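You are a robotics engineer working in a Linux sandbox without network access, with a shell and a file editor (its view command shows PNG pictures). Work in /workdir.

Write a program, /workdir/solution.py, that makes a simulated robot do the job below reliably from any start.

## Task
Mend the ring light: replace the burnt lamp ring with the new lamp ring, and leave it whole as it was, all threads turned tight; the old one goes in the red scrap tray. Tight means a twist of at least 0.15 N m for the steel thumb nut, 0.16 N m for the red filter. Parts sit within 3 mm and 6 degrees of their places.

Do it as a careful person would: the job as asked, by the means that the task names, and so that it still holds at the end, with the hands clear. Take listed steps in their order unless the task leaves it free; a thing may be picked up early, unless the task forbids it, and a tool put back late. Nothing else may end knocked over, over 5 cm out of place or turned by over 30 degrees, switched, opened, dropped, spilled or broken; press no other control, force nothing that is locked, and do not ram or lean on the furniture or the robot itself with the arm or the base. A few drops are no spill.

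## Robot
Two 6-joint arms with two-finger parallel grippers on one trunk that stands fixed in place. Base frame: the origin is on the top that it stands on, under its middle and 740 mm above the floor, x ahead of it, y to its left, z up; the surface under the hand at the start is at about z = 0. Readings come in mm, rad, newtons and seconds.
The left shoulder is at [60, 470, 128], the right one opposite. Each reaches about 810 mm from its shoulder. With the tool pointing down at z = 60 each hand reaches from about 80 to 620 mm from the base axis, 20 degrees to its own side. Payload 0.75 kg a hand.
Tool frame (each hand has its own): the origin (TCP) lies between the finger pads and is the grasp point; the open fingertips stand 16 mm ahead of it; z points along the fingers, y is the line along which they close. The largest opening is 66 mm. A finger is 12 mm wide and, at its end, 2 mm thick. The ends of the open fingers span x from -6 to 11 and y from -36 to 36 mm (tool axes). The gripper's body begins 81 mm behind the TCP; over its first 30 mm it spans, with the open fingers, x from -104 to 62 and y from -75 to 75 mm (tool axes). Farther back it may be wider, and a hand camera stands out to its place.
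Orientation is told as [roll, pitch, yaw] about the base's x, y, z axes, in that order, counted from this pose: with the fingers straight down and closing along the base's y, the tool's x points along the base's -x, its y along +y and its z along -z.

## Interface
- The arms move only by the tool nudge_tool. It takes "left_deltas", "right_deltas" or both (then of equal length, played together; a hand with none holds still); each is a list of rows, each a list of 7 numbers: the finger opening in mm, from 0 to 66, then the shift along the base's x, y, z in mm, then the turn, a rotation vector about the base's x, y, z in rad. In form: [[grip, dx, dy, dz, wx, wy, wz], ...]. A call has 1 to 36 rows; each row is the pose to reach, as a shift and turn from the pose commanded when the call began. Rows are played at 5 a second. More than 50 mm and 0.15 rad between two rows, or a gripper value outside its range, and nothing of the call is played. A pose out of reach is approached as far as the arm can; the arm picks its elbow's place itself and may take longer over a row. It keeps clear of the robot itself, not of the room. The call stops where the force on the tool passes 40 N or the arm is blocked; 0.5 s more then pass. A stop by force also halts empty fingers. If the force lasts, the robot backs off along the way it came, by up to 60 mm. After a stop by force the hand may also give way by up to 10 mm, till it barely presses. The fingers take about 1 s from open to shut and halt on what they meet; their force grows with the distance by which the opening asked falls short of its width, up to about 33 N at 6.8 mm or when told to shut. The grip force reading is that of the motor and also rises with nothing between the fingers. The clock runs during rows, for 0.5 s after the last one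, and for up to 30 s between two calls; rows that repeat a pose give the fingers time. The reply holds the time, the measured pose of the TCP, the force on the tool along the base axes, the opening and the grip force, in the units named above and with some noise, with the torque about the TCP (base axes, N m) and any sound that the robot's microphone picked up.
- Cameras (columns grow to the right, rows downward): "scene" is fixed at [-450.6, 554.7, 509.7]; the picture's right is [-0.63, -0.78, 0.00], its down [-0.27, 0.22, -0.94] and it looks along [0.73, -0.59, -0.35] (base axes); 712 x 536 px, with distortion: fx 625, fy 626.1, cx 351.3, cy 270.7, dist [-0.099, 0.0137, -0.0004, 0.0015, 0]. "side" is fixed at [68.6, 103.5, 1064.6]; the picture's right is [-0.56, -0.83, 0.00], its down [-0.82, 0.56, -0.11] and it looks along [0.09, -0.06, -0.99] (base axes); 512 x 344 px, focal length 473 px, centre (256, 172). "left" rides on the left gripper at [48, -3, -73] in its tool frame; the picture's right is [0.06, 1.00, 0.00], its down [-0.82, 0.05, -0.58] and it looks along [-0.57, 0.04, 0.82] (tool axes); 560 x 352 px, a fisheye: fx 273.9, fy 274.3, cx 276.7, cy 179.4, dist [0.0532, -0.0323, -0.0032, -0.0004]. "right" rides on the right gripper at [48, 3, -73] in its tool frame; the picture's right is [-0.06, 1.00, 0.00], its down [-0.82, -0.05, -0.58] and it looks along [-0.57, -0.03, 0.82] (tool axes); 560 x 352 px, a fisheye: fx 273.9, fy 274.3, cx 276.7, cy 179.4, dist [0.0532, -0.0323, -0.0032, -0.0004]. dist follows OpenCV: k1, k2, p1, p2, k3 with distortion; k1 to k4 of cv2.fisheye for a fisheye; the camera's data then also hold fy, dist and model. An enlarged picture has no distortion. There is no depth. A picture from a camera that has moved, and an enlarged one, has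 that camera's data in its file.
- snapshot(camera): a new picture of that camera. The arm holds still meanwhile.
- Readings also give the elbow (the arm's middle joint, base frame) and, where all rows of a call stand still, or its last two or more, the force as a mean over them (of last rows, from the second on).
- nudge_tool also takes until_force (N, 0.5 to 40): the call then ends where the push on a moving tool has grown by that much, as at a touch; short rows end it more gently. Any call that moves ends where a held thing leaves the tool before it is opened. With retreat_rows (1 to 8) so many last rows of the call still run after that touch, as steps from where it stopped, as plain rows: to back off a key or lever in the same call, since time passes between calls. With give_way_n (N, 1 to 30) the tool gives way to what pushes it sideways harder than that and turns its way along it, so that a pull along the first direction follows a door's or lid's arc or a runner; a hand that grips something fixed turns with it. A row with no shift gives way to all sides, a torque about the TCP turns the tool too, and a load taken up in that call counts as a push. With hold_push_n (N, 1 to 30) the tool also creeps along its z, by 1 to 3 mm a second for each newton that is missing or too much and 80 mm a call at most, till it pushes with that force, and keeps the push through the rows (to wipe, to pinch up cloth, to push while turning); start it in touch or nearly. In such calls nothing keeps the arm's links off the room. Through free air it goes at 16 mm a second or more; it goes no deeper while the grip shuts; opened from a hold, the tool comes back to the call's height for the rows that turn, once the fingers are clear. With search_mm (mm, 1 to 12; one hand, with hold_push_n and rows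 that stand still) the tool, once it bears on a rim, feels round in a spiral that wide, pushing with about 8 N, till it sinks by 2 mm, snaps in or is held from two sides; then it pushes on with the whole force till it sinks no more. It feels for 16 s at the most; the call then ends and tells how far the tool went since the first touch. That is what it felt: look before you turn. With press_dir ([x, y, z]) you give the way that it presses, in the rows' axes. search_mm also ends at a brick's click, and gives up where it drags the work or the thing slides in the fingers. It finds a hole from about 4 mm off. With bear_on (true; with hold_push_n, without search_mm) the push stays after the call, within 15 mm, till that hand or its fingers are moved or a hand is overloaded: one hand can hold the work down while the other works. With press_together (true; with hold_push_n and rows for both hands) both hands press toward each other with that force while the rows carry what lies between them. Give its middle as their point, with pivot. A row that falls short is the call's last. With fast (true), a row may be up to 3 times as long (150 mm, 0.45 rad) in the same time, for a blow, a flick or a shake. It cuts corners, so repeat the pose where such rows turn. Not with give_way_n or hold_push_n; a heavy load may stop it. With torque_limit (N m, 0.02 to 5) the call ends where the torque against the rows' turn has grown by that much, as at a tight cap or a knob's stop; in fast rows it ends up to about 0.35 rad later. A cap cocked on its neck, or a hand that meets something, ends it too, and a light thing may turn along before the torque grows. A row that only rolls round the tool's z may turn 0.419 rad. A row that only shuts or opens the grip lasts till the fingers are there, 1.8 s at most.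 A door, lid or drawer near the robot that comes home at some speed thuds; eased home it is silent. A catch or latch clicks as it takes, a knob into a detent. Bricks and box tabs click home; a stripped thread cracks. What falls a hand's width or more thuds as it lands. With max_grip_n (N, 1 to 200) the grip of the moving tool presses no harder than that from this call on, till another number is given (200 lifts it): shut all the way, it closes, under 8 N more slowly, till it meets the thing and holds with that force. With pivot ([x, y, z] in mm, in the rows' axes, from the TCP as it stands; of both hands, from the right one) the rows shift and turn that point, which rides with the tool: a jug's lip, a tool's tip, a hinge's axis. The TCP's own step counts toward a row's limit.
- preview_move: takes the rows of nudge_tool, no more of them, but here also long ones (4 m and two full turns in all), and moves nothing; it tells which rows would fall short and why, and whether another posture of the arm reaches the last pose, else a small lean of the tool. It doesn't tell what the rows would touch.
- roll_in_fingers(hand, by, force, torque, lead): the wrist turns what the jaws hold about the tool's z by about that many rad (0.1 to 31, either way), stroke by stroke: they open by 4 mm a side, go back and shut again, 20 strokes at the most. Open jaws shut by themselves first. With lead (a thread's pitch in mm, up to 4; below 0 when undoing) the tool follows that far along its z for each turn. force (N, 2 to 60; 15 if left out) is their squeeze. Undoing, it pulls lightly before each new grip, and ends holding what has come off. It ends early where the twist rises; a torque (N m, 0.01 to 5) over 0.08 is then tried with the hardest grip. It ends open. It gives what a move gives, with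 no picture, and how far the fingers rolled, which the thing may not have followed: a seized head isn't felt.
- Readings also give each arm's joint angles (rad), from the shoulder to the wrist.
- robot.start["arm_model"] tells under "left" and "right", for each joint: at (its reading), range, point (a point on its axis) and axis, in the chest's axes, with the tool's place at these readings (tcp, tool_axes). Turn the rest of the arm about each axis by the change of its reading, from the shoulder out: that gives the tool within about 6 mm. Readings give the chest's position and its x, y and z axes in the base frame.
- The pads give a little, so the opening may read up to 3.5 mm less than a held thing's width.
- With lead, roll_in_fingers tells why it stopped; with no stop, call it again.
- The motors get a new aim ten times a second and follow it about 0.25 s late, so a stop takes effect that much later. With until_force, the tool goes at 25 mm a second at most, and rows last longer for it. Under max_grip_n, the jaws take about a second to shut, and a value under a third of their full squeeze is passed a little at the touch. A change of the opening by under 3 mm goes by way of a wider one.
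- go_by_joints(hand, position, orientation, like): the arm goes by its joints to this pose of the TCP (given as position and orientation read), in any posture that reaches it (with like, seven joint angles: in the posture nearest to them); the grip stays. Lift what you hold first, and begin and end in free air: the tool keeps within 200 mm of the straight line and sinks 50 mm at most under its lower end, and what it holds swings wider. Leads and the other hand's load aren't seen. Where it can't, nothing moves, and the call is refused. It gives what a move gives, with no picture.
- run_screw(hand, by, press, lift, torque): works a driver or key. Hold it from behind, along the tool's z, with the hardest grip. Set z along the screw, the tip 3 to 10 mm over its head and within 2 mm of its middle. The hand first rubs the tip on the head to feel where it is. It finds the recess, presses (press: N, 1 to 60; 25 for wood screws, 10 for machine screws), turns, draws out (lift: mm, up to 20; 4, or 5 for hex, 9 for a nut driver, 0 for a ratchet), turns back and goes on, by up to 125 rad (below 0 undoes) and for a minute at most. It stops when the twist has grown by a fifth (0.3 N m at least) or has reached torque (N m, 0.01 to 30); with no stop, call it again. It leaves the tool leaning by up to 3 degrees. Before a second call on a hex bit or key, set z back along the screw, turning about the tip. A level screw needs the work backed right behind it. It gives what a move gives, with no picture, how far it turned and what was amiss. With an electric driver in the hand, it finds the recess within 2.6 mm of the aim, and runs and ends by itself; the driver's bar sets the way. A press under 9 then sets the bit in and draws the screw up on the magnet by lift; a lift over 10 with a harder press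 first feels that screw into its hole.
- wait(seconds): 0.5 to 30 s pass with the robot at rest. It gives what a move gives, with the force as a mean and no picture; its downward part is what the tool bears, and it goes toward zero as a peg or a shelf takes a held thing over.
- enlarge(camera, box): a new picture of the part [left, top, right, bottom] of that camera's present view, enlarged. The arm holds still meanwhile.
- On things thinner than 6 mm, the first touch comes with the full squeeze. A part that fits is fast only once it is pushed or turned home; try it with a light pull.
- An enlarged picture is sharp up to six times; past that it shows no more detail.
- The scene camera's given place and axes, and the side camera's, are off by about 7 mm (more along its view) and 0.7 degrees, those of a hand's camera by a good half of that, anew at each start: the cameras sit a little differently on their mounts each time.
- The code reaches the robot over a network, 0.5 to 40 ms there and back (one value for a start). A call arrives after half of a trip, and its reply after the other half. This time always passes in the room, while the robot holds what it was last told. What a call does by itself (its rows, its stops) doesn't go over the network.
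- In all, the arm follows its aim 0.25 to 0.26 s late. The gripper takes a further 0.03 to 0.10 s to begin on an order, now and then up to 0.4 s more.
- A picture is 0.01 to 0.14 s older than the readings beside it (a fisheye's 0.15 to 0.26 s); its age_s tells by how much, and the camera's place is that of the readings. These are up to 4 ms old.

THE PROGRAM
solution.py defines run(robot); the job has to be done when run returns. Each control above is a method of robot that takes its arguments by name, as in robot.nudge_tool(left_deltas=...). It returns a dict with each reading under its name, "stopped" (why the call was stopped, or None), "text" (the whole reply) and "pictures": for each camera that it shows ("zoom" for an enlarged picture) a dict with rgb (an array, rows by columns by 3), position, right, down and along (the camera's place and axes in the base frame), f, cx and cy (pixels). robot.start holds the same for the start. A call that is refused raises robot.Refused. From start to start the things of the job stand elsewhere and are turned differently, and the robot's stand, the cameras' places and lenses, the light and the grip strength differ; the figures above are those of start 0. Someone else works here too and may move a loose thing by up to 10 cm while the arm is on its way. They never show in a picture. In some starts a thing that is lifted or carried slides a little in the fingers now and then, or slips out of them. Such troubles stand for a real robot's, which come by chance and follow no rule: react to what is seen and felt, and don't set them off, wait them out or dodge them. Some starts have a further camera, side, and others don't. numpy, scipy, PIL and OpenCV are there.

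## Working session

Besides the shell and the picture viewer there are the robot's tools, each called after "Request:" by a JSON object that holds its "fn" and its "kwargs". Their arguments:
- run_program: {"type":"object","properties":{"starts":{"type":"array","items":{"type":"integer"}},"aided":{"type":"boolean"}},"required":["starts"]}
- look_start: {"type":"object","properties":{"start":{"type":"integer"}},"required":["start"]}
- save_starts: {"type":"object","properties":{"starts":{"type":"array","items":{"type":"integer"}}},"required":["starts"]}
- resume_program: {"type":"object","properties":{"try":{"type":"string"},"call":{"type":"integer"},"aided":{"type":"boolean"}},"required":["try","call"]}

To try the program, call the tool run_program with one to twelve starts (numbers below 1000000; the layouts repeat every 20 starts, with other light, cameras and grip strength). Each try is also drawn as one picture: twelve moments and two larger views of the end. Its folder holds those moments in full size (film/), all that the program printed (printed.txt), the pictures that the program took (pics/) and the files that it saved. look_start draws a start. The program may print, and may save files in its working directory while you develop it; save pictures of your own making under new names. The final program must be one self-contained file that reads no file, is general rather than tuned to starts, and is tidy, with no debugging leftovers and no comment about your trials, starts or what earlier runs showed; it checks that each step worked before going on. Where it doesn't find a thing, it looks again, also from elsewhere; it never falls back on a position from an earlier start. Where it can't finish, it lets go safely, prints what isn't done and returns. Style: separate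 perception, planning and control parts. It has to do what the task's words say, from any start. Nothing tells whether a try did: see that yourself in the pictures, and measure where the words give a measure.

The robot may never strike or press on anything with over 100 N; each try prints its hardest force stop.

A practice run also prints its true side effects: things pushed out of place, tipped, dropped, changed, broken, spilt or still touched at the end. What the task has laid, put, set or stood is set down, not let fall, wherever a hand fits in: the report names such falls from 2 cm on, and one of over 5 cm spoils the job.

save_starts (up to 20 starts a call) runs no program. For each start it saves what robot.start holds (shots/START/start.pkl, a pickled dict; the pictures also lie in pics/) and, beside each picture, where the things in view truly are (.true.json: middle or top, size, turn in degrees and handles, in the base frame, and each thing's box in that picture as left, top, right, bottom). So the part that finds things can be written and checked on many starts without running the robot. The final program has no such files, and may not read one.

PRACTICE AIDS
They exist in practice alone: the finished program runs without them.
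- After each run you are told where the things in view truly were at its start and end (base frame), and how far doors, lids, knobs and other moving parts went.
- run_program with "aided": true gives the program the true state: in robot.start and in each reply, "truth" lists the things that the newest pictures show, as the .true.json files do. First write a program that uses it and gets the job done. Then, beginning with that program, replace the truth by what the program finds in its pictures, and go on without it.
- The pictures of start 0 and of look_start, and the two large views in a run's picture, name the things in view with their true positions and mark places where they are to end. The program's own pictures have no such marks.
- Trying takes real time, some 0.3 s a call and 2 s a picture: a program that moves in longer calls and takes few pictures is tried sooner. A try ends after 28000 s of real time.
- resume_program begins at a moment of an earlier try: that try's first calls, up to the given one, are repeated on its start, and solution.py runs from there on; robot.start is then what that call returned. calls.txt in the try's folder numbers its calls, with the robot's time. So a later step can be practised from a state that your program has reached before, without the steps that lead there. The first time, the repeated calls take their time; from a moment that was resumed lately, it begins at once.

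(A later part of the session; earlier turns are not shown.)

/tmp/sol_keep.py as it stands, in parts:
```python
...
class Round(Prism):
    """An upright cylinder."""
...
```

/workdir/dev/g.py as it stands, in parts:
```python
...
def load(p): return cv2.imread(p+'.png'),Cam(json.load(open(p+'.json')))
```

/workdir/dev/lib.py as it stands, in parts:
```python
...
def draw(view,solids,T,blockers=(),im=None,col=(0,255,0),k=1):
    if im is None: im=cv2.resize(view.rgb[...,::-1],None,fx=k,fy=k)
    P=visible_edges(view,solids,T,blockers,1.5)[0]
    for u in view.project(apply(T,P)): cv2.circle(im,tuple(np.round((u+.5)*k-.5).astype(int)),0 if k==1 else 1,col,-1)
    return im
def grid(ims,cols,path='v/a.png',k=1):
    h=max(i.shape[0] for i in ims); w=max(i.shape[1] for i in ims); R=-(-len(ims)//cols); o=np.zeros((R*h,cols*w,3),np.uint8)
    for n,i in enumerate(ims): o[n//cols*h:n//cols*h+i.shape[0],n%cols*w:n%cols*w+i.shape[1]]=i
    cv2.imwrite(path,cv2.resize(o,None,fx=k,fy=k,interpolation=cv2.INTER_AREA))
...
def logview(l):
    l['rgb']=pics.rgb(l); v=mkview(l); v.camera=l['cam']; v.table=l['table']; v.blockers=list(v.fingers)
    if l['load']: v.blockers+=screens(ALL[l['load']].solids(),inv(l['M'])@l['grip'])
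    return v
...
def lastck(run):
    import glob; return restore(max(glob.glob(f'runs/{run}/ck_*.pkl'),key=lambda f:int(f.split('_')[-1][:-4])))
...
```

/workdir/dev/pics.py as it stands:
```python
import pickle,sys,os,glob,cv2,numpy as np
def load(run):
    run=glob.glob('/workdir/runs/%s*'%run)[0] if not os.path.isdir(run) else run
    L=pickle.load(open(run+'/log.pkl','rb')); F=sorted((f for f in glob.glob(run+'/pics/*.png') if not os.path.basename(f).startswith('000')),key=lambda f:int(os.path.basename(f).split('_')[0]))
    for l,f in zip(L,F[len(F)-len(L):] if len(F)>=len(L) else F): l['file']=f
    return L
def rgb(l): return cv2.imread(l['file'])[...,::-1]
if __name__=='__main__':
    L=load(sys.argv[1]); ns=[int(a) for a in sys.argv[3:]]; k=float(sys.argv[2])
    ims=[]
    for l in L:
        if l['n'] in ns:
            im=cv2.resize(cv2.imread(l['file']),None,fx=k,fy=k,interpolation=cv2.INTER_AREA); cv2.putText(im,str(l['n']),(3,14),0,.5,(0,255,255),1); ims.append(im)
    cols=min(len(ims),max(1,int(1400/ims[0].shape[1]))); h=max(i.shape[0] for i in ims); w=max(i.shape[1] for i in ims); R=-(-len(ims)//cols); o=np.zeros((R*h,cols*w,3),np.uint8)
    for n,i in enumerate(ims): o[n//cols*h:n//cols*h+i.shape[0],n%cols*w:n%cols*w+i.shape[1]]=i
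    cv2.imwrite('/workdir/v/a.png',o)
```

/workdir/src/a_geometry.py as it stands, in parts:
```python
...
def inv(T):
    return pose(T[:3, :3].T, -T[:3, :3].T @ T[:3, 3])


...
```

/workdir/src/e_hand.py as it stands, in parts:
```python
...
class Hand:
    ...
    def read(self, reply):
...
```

View /workdir/v/a.png

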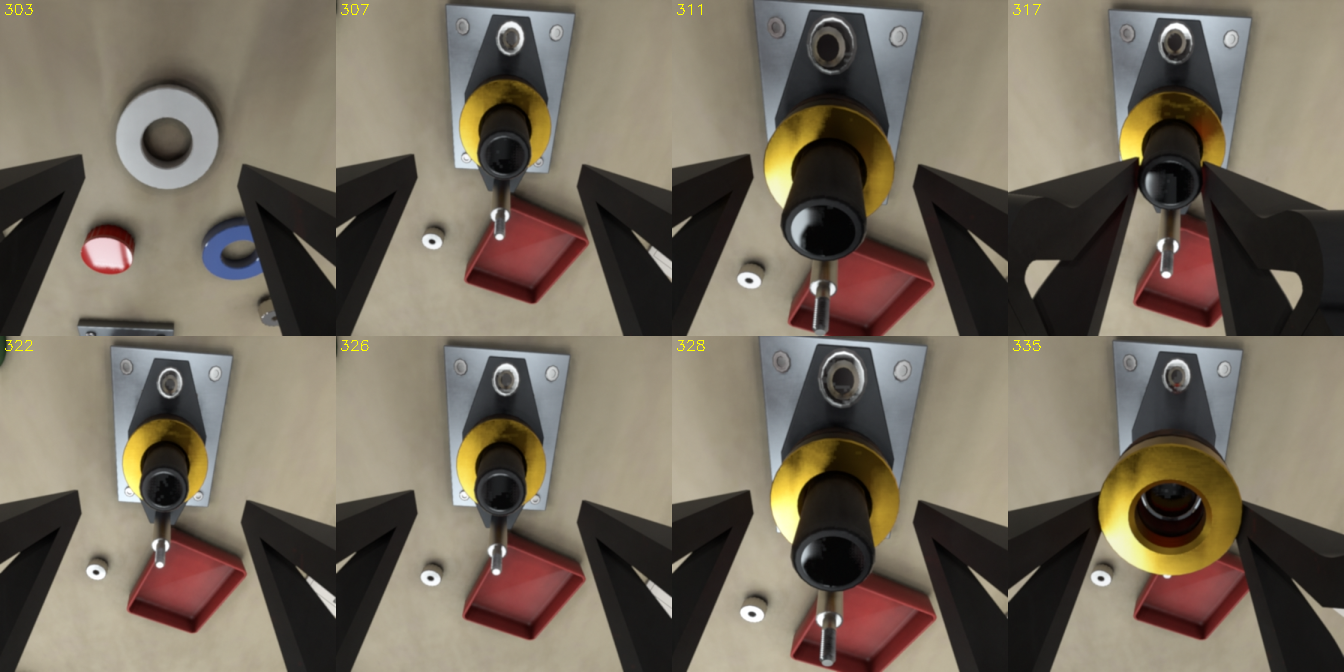

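```bash
cd /workdir; sed -n 350,375p runs/021_start55/log.txt | cut -c1-200; echo ...;  sed -n 588,600p runs/021_start55/log.txt | cut -c1-200; grep -n "red filter" runs/021_start55/log.txt | cut -c1-200 | head -20; echo == 56; sed -n 166,200p runs/021_start56/log.txt | cut -c1-200; sed -n 285,309p runs/021_start56/log.txt | cut -c1-200
```

```text
 386  734   > fetch left reflector ring
 386  734    > pick_up left reflector ring
 387  740     travel left [431.4 256.6  62. ]/-93 [-2.  -0.4 -0.6]
 389  741     find reflector ring [430.7 261.    0. ]/-0 [([415.0, 284.0, 6.0], -90.0, 0)]
 391  744     travel left [430.6 258.2  37. ]/-93 [ 0.  -0.7  1.4]
 392  744     find reflector ring [431.1 261.1   0. ]/0 [([415.0, 284.0, 6.0], -90.0, 0)]
 396  750     STOPPED stopped in row 5 (left hand): the held thing left the tool; the commanded pose is now the  [0.5, -1.0, -0.5] [-0.1, 0.1, -1.0] [415.6, 276.4, 53.3] [289.7, -426.8, 262.9]
 396  750     ! move stopped in row 5 (left hand): the held thing left the tool; the commanded pose is now the measured one
 396  750  > clear_hands
 398  755   push [-2.5  1.4 -4.9] [433.3 257.2 174.9] yaw -93 w 14.0 F [ 1.6 -0.6  0. ] tw -0.03
 398  755  > locate reflector ring
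 400  759   travel left [212.9  16.2 170. ]/-93 [-1.3 -0.2 -1.3]
 402  761   sight 0.76 [ 0.2  0.   0.1 -0.4 -0.8 -1.3]
 402  761   lift reflector ring None  
 402  761   > search reflector ring
 403  765    travel left [200. 110. 290.]/-35 [-1.4  1.8 -4.2]
 404  765    find reflector ring [427.5 258.2   0. ]/-0 [([413.0, 285.0, 6.0], -90.0, 0)]
 404  765  > put_on reflector ring
 404  765   > fetch left reflector ring
 404  765    > pick_up left reflector ring
 406  772     travel left [427.3 255.4  62. ]/-93 [ 0.9  0.3 -2.1]
 408  773     find reflector ring [429.9 263.3   0. ]/-0 [([413.0, 285.0, 6.0], -90.0, 0)]
 409  775     travel left [429.8 260.5  37. ]/-93 [-0.1 -0.9 -1.8]
 410  775     find reflector ring [430.1 261.8   0. ]/-0 [([413.0, 285.0, 6.0], -90.0, 0)]
 413  780     settle 1.2 False [ 0.1 -0.   0.4]
 415  783     push [ 0.8 -0.2  1.9] [429.2 259.9  52.2] yaw -93 w 50.8 F [ 1.3 -0.8 -1.4] tw 0.03
...
 695 1235   push [0.5 0.9 2. ] [205.3 -27.7 159.3] yaw -173 w 36.4 F [-1.2 -1.1 -0.9] tw 0.02
 696 1235   sight 0.65 [-0.1  0.  -0.1 -0.  -0.1 -0.7]
 696 1235   lift right thumb nut 1.32 [(125.0, 152.0, 0)] 
 696 1235  > put_on red filter
 696 1235   > fetch left red filter
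 696 1235    > pick_up left red filter
 699 1252     travel left [167.6 167.4  62. ]/-143 [-2.2 -0.7 -1. ]
 701 1253     find red filter None [([146.0, 126.0, 7.0], -138.0, 0)]
 701 1253     > search red filter
 702 1257      travel left [158.6 212.7 250. ]/-75 [-3.   1.9 -0.2]
 703 1257      find red filter [152.3 116.1   0. ]/0 [([146.0, 126.0, 7.0], -138.0, 0)]
 703 1257   ! fetch no hand can get at the red filter
 703 1257  > clear_hands
35:  34  111  > take_off red filter
36:  34  111   > unscrew left red filter
37:  34  111    > approach left red filter -2.42
83:  96  217   find red filter [169.9 169.1   0. ]/-0 [([161.0, 182.0, 7.0], -142.0, 0)]
591: 696 1235  > put_on red filter
592: 696 1235   > fetch left red filter
593: 696 1235    > pick_up left red filter
595: 701 1253     find red filter None [([146.0, 126.0, 7.0], -138.0, 0)]
596: 701 1253     > search red filter
598: 703 1257      find red filter [152.3 116.1   0. ]/0 [([146.0, 126.0, 7.0], -138.0, 0)]
599: 703 1257   ! fetch no hand can get at the red filter
601: 703 1257  > put_on red filter
602: 703 1257   > fetch left red filter
603: 703 1257   ! fetch no hand can get at the red filter
605: 703 1257  > put_on red filter
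606: 703 1257   > fetch left red filter
607: 703 1257   ! fetch no hand can get at the red filter
609: 703 1257  > put_on red filter
610: 703 1257   > fetch left red filter
611: 703 1257   ! fetch no hand can get at the red filter
== 56
 201  436    settle 0.9 True [-0.6 -0.4 -1.7]
 202  438    roll -1.13 [259.5  70.  149.6] yaw -151 w 22.3 F [ 1.  -1.2 -4.1] tw 0.00
 204  440    pull True 9.2 [-0.3 -1.2 -3.3]
 205  441   push [ 0.1 -0.1  1.8] [259.   70.8 157.6] yaw -151 w 22.3 F [ 1.3 -3.5  0.7] tw 0.02
 206  441   grip [ 4.2  0.2 -0.  -0.  -2.3 -2.3] w 22.3 at [259.3  71.8 134.5] [([259.0, 75.0, 143.0], -42.0, 1), ([285.0, -126.0, 8.0], 38.0, 0)]
 206  441   sight 0.77 [-0.1 -0.1 -0.   0.4  0.1 -0.6]
 206  441  > park left [left]
 207  445   STOPPED stopped in row 8 (left hand): the held thing left the tool; the commanded pose is now the  [-1.9, 3.4, -1.7] [1.1, -0.5, 0.2] [245.3, 157.3, 169.2] [255.5, -431.2, 261.1]
 207  445   TEXT heard: thud
 207  445   ! move stopped in row 8 (left hand): the held thing left the tool; the commanded pose is now the measured one
 207  445  > clear_hands
 208  446  > locate left thumb nut
 211  452   travel left [259.5  69.3 170. ]/-88 [-1.5  3.1 -4. ]
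 213  454   sight 0.73 [-0.2 -0.1  0.  -0.3  0.   0.3]
 213  454   lift left thumb nut None  
 213  454   > search left thumb nut
 214  458    travel left [200. 110. 290.]/-35 [-0.6  1.6 -3.4]
 215  458    find left thumb nut [382.9 115.8   0. ]/0 [([-110.0, -89.0, 12.0], 24.0, 90), ([285.0, -126.0, 8.0], 38.0, 0)]
 215  458  > take_off lamp clamp
 215  458   > approach left lamp clamp -1.54
 216  462    travel left [260.7  23.5 160. ]/-88 [-0.3 -0.3 -2.8]
 218  462    sight 0.82 [ 0.1  0.2 -0.  -1.1 -0.3 -0.1]
 220  466    settle 0.9 True [-0.1 -0.  -1.7]
 221  466    sight 0.81 [ 0.1 -0.1 -0.   0.4  0.4  0.3]
 225  471    settle 0.9 False [-0.1 -1.   0.4]
 227  474   push [-1.1  2.3  3.1] [261.8  22.2 153.4] yaw -88 w 50.8 F [ 2.1 -3.2  0.4] tw 0.02
 228  474   grip [ 0.4  0.5  0.3  0.  -1.4  0.7] w 50.8 at [261.7  24.  135.8] [([260.0, 28.0, 140.0], -90.0, 0)]
 228  474   sight 0.89 [-0.  -0.1  0.1  0.5 -0.2 -0.7]
 228  474  > park left [left]
 229  478   travel left [ 91.4  89.2 170. ]/-88 [-0.3  0.1  1.6]
 231  481   travel left [ 90.1 137.2  62. ]/-88 [-1.  -3.2 -1.5]
 232  481   grip [ 0.3  0.8  0.3  0.  -1.4  0.7] w 50.8 at [ 91.3 142.5  45.7] [([95.0, 151.0, 48.0], -89.0, 0)]
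 234  485   push [ 0.4 -1.7 -0.6] [ 89.5 140.4  23.4] yaw -89 w 50.8 F [-0.7  1.9 -2.2] tw -0.03
 235  486   push [ 0.3 -1.1 -0.9] [ 89.5 139.7  21.7] yaw -89 w 50.8 F [ 0.  -0.5 -1.1] tw 0.06
 236  487   push [-0.4  0.6 -2.6] [ 90.1 138.1  21.4] yaw -89 w 50.8 F [-0.2 -0.7 -0.9] tw -0.03
 332  622  > scrap burnt lamp ring
 332  622   > park left [left right]
 333  626    travel left [150.2  -9.8 170. ]/-78 [-0.1  3.   2.1]
 335  628    travel left [140.6  37.3  62. ]/-78 [-0.9 -2.8 -0.8]
 336  628    grip [ 1.1 -0.6 -0.  -0.1 -0.6  1.5] w 50.8 at [141.3  42.5  44.4] [([142.0, 49.0, 50.0], -79.0, 0)]
 338  632    push [ 0.5 -1.4 -0. ] [140.2  39.5  23.6] yaw -78 w 50.8 F [ 0.6 -2.7  0.2] tw 0.03
 339  633    push [ 0.3 -0.5 -0.7] [140.3  38.7  22.2] yaw -78 w 50.8 F [-0.5 -0.5 -0.3] tw 0.02
 340  634    push [ 0.1  0.5 -1.4] [140.6  37.8  20.9] yaw -78 w 50.8 F [ 1.7 -1.8  0.1] tw -0.00
 341  635    push [-0.   0.7 -2.2] [140.6  37.6  19.8] yaw -79 w 50.8 F [-0.2  1.6  3.4] tw -0.01
 342  636    push [-0.2  1.2 -4.6] [140.8  37.1  20.1] yaw -78 w 50.8 F [-0.7  0.   4.5] tw -0.03
 343  638    push [-0.6  1.1 -6.1] [141.1  37.3  19.6] yaw -78 w 50.8 F [-1.5  1.4  4.4] tw 0.06
 344  639    push [-0.8  1.4 -7.9] [141.4  37.1  19.4] yaw -78 w 50.8 F [-0.5  4.   5.4] tw 0.06
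 344  639    touch True 0.9 [-0.5  4.   5.4]
 346  641    push [ 0.6 -1.3  3. ] [138.5  37.8  59. ] yaw -78 w 61.9 F [-0.1 -1.6  0. ] tw 0.03
 347  641    find burnt lamp ring [141.9  38.7   0. ]/-0 [([141.0, 45.0, 7.0], -79.0, 0)]
 347  641    lower_to [140.  40.   0.]/12 True
 347  641   > fetch right burnt lamp ring
 347  641    > pick_up right burnt lamp ring
 351  656     travel right [141.8  41.5  62. ]/92 [1.  0.7 4.1]
 353  657     find burnt lamp ring None [([61.0, 21.0, 7.0], -79.0, 0)]
 353  657     > search burnt lamp ring
 355  667      travel left [132.1  82.6 250. ]/-77 [-5.1  0.6 -0.5]
 356  667      find burnt lamp ring [60.9 11.8  0. ]/-0 [([61.0, 21.0, 7.0], -79.0, 0)]
 356  667   ! fetch no hand can get at the burnt lamp ring
 356  667  > clear_hands
```

```bash
cd /workdir; cat dev/slides.py; python3 dev/slides.py runs/021*/log.txt runs/018*/log.txt | tail -60
```

```text
import sys,re,glob,numpy as np
for f in sys.argv[1:]:
    last=None; ctx=''
    for l in open(f):
        if re.search(r'> (take_off|pick_up)',l): ctx=l.split('>')[1].strip(); last=np.zeros(6)
        m=re.search(r'grip \[(.*?)\]',l)
        if m:
            g=np.array(m[1].split(),float)
            if abs(g-last).max()>4: print(f.split('/')[1],l[:4],ctx,g,l.split('at')[-1].strip()[:70])
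            last=g
        if 'left the tool' in l and 'STOPPED' in l: print(f.split('/')[1],l[:4],ctx,'LEFT',l[20:50].strip())
021_start46  486 pick_up left lamp clamp LEFT D stopped in row 5 (left hand)
021_start46  536 pick_up left left thumb nut [ 3.5 -0.2 -0.   0.2  0.2 -8.1] [254.4 140.6 129.7] [([259.0, 122.0, 137.0], 111.0, 6), ([307.0, 233.0
021_start55   83 take_off red filter [-4.5  0.1  0.   0.1 -3.   0.6] [212.3  15.  137.3] [([211.0, 30.0, 146.0], -55.0, 1)]
021_start55  396 pick_up left reflector ring LEFT D stopped in row 5 (left hand)
021_start55  516 pick_up left lamp clamp [ 0.8  0.  -0.   0.   0.6 -4.2] [213.5  14.5 132.8] [([211.0, 28.0, 136.0], -90.0, 0)]
021_start56  206 take_off left thumb nut [ 4.2  0.2 -0.  -0.  -2.3 -2.3] [259.3  71.8 134.5] [([259.0, 75.0, 143.0], -42.0, 1), ([285.0, -126.0
021_start56  207 take_off left thumb nut LEFT stopped in row 8 (left hand):
021_start60  599 pick_up left right thumb nut [ 3.4 -0.   0.   0.1  1.6 -5.9] [270.5  52.9 131.9] [([260.0, 123.0, 125.0], 174.0, 0), ([259.0, 36.0,
021_start61  754 pick_up left red filter [-4.6  0.   0.  -0.1 -0.9  0.8] [190.6 183.3  35.2] [([193.0, 179.0, 43.0], -111.0, 0)]
021_start62  409 take_off reflector ring [17.7  5.3 -0.1  0.  -5.8 11. ] [ 90.1 174.7  53.8] [([91.0, 188.0, 58.0], -81.0, 18)]
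018_start29  121 take_off right thumb nut [ 3.2  0.2 -0.   0.1 -4.6  1. ] [347.5  30.8 143.9] [([360.0, 123.0, 125.0], -90.0, 0), ([360.0, 36.0,
```

```bash
cd /workdir; python3 dev/pics.py 021_start56 1.2 215 356; cp v/a.png v/b.png; python3 dev/pics.py 021_start55 1.2 703 701; python3 - <<'E'
import cv2,numpy as np
a=cv2.imread('v/a.png');b=cv2.imread('v/b.png');w=max(a.shape[1],b.shape[1])
p=lambda i:np.pad(i,((0,0),(0,w-i.shape[1]),(0,0)))
cv2.imwrite('v/a.png',np.vstack([p(b),p(a)]))
E
```

```text
(no output)
```

View /workdir/v/a.png

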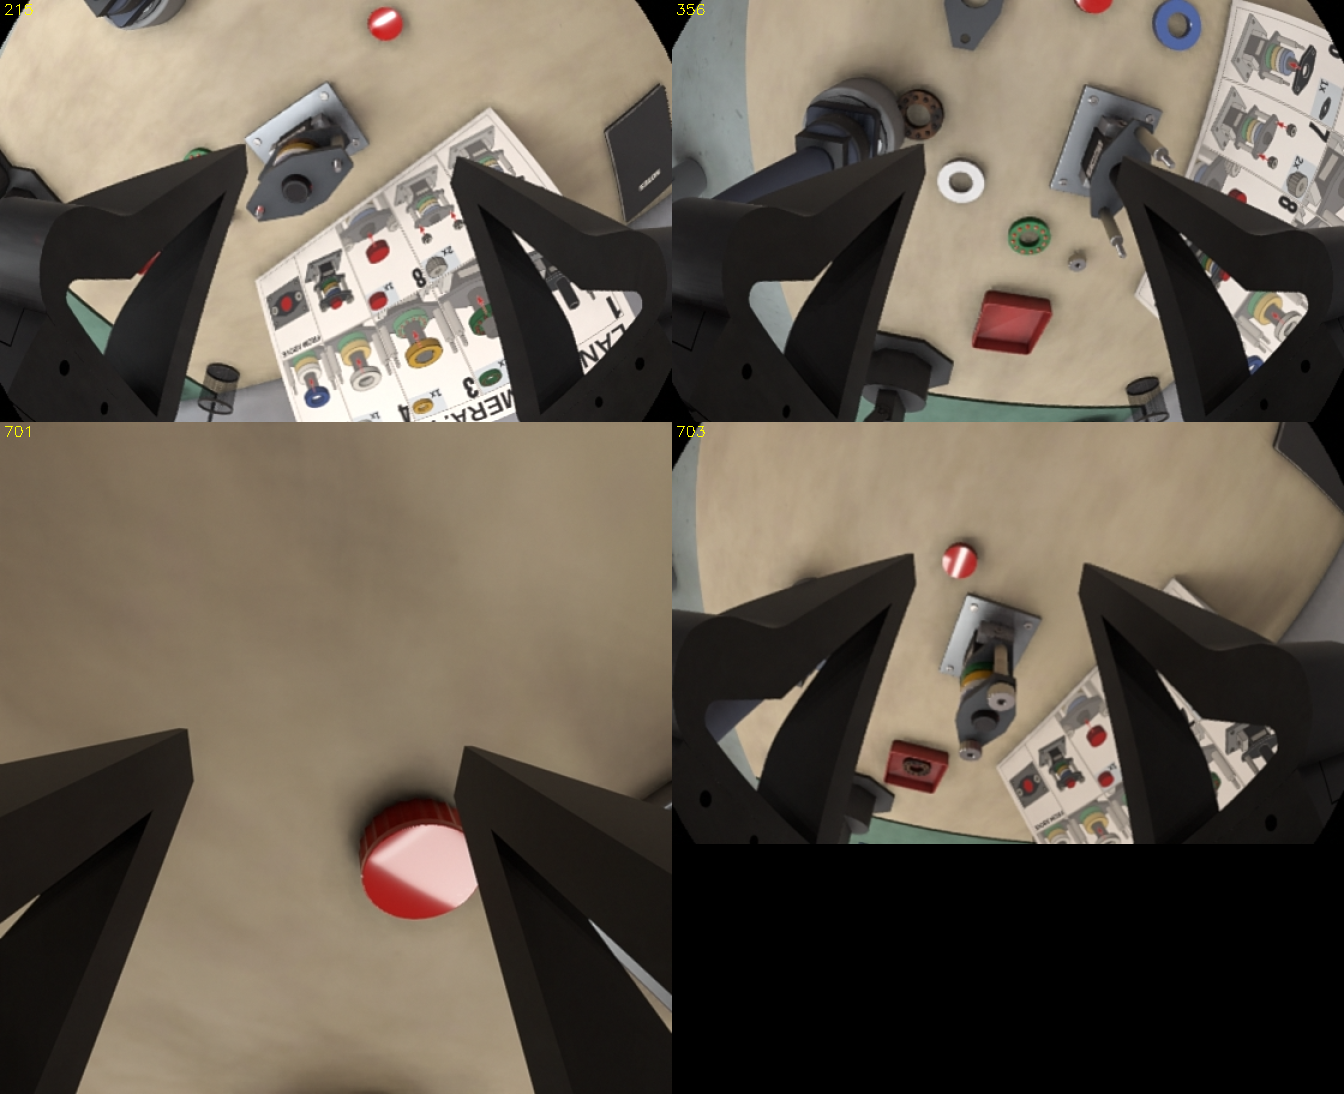

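```bash
cd /workdir; cat > /tmp/a.py <<'E'
exec(open('dev/lib.py').read())
L=pics.load('021_start56'); l=[l for l in L if l['n']==356][0]; v=logview(l)
j=lastck('021_start56'); print(j.bench.mast[:3,3], l['cam'][:3,3])
im=cv2.resize(v.rgb[...,::-1],None,fx=4,fy=4,interpolation=cv2.INTER_CUBIC)
im2=draw(v,[Round(50,0,45),Round(31,45,100)],inv(v.camera)@j.bench.mast,k=4,im=im.copy())
f=cv2.imread('runs/021_start56/film.png'); print(f.shape)
grid([im[150:750,200:1000],im2[150:750,200:1000]],2)
E
python3 /tmp/a.py; ls runs/021_start56/film; cat dev/t12.py | head -20
```

```text
[ 2.   -9.16  0.  ] [118.58 125.17 325.81]
(1000, 1280, 3)
00_0s.png
01_33s.png
02_76s.png
03_109s.png
04_139s.png
05_175s.png
06_232s.png
07_290s.png
08_362s.png
09_454s.png
10_564s.png
11_673s.png
exec(open('/workdir/dev/lib.py').read())
import json,glob
def things(s):
    d={}
    for f in glob.glob(f'shots/{s}/pics/*.true.json'):
        j=json.load(open(f)); j=j if isinstance(j,list) else j.get('things',j)
        for t in j: d.setdefault(t['name'],t)
    return d
if __name__=='__main__':
  for s in range(20):
    S=pickle.load(open(f'shots/{s}/start.pkl','rb')); K=[Kinematics(S,x) for x in('left','right')]; d=things(s)
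    c=np.array(d['red filter']['centre'][:2]); g=np.array(d['lamp ring']['centre'][:2]); t=np.array(d['scrap tray']['centre'][:2]); lf=d['ring light leaflet']
    sp=lambda p,z:'/'.join('%4.0f'%(k.span-np.linalg.norm(np.r_[p,z+k.hand_length]-k.shoulder)) for k in K)
    print(s,'light',c,sp(c,162),'ring',g,sp(g,70),'tray',t,int(d['scrap tray']['yaw']),sp(t,70))
```

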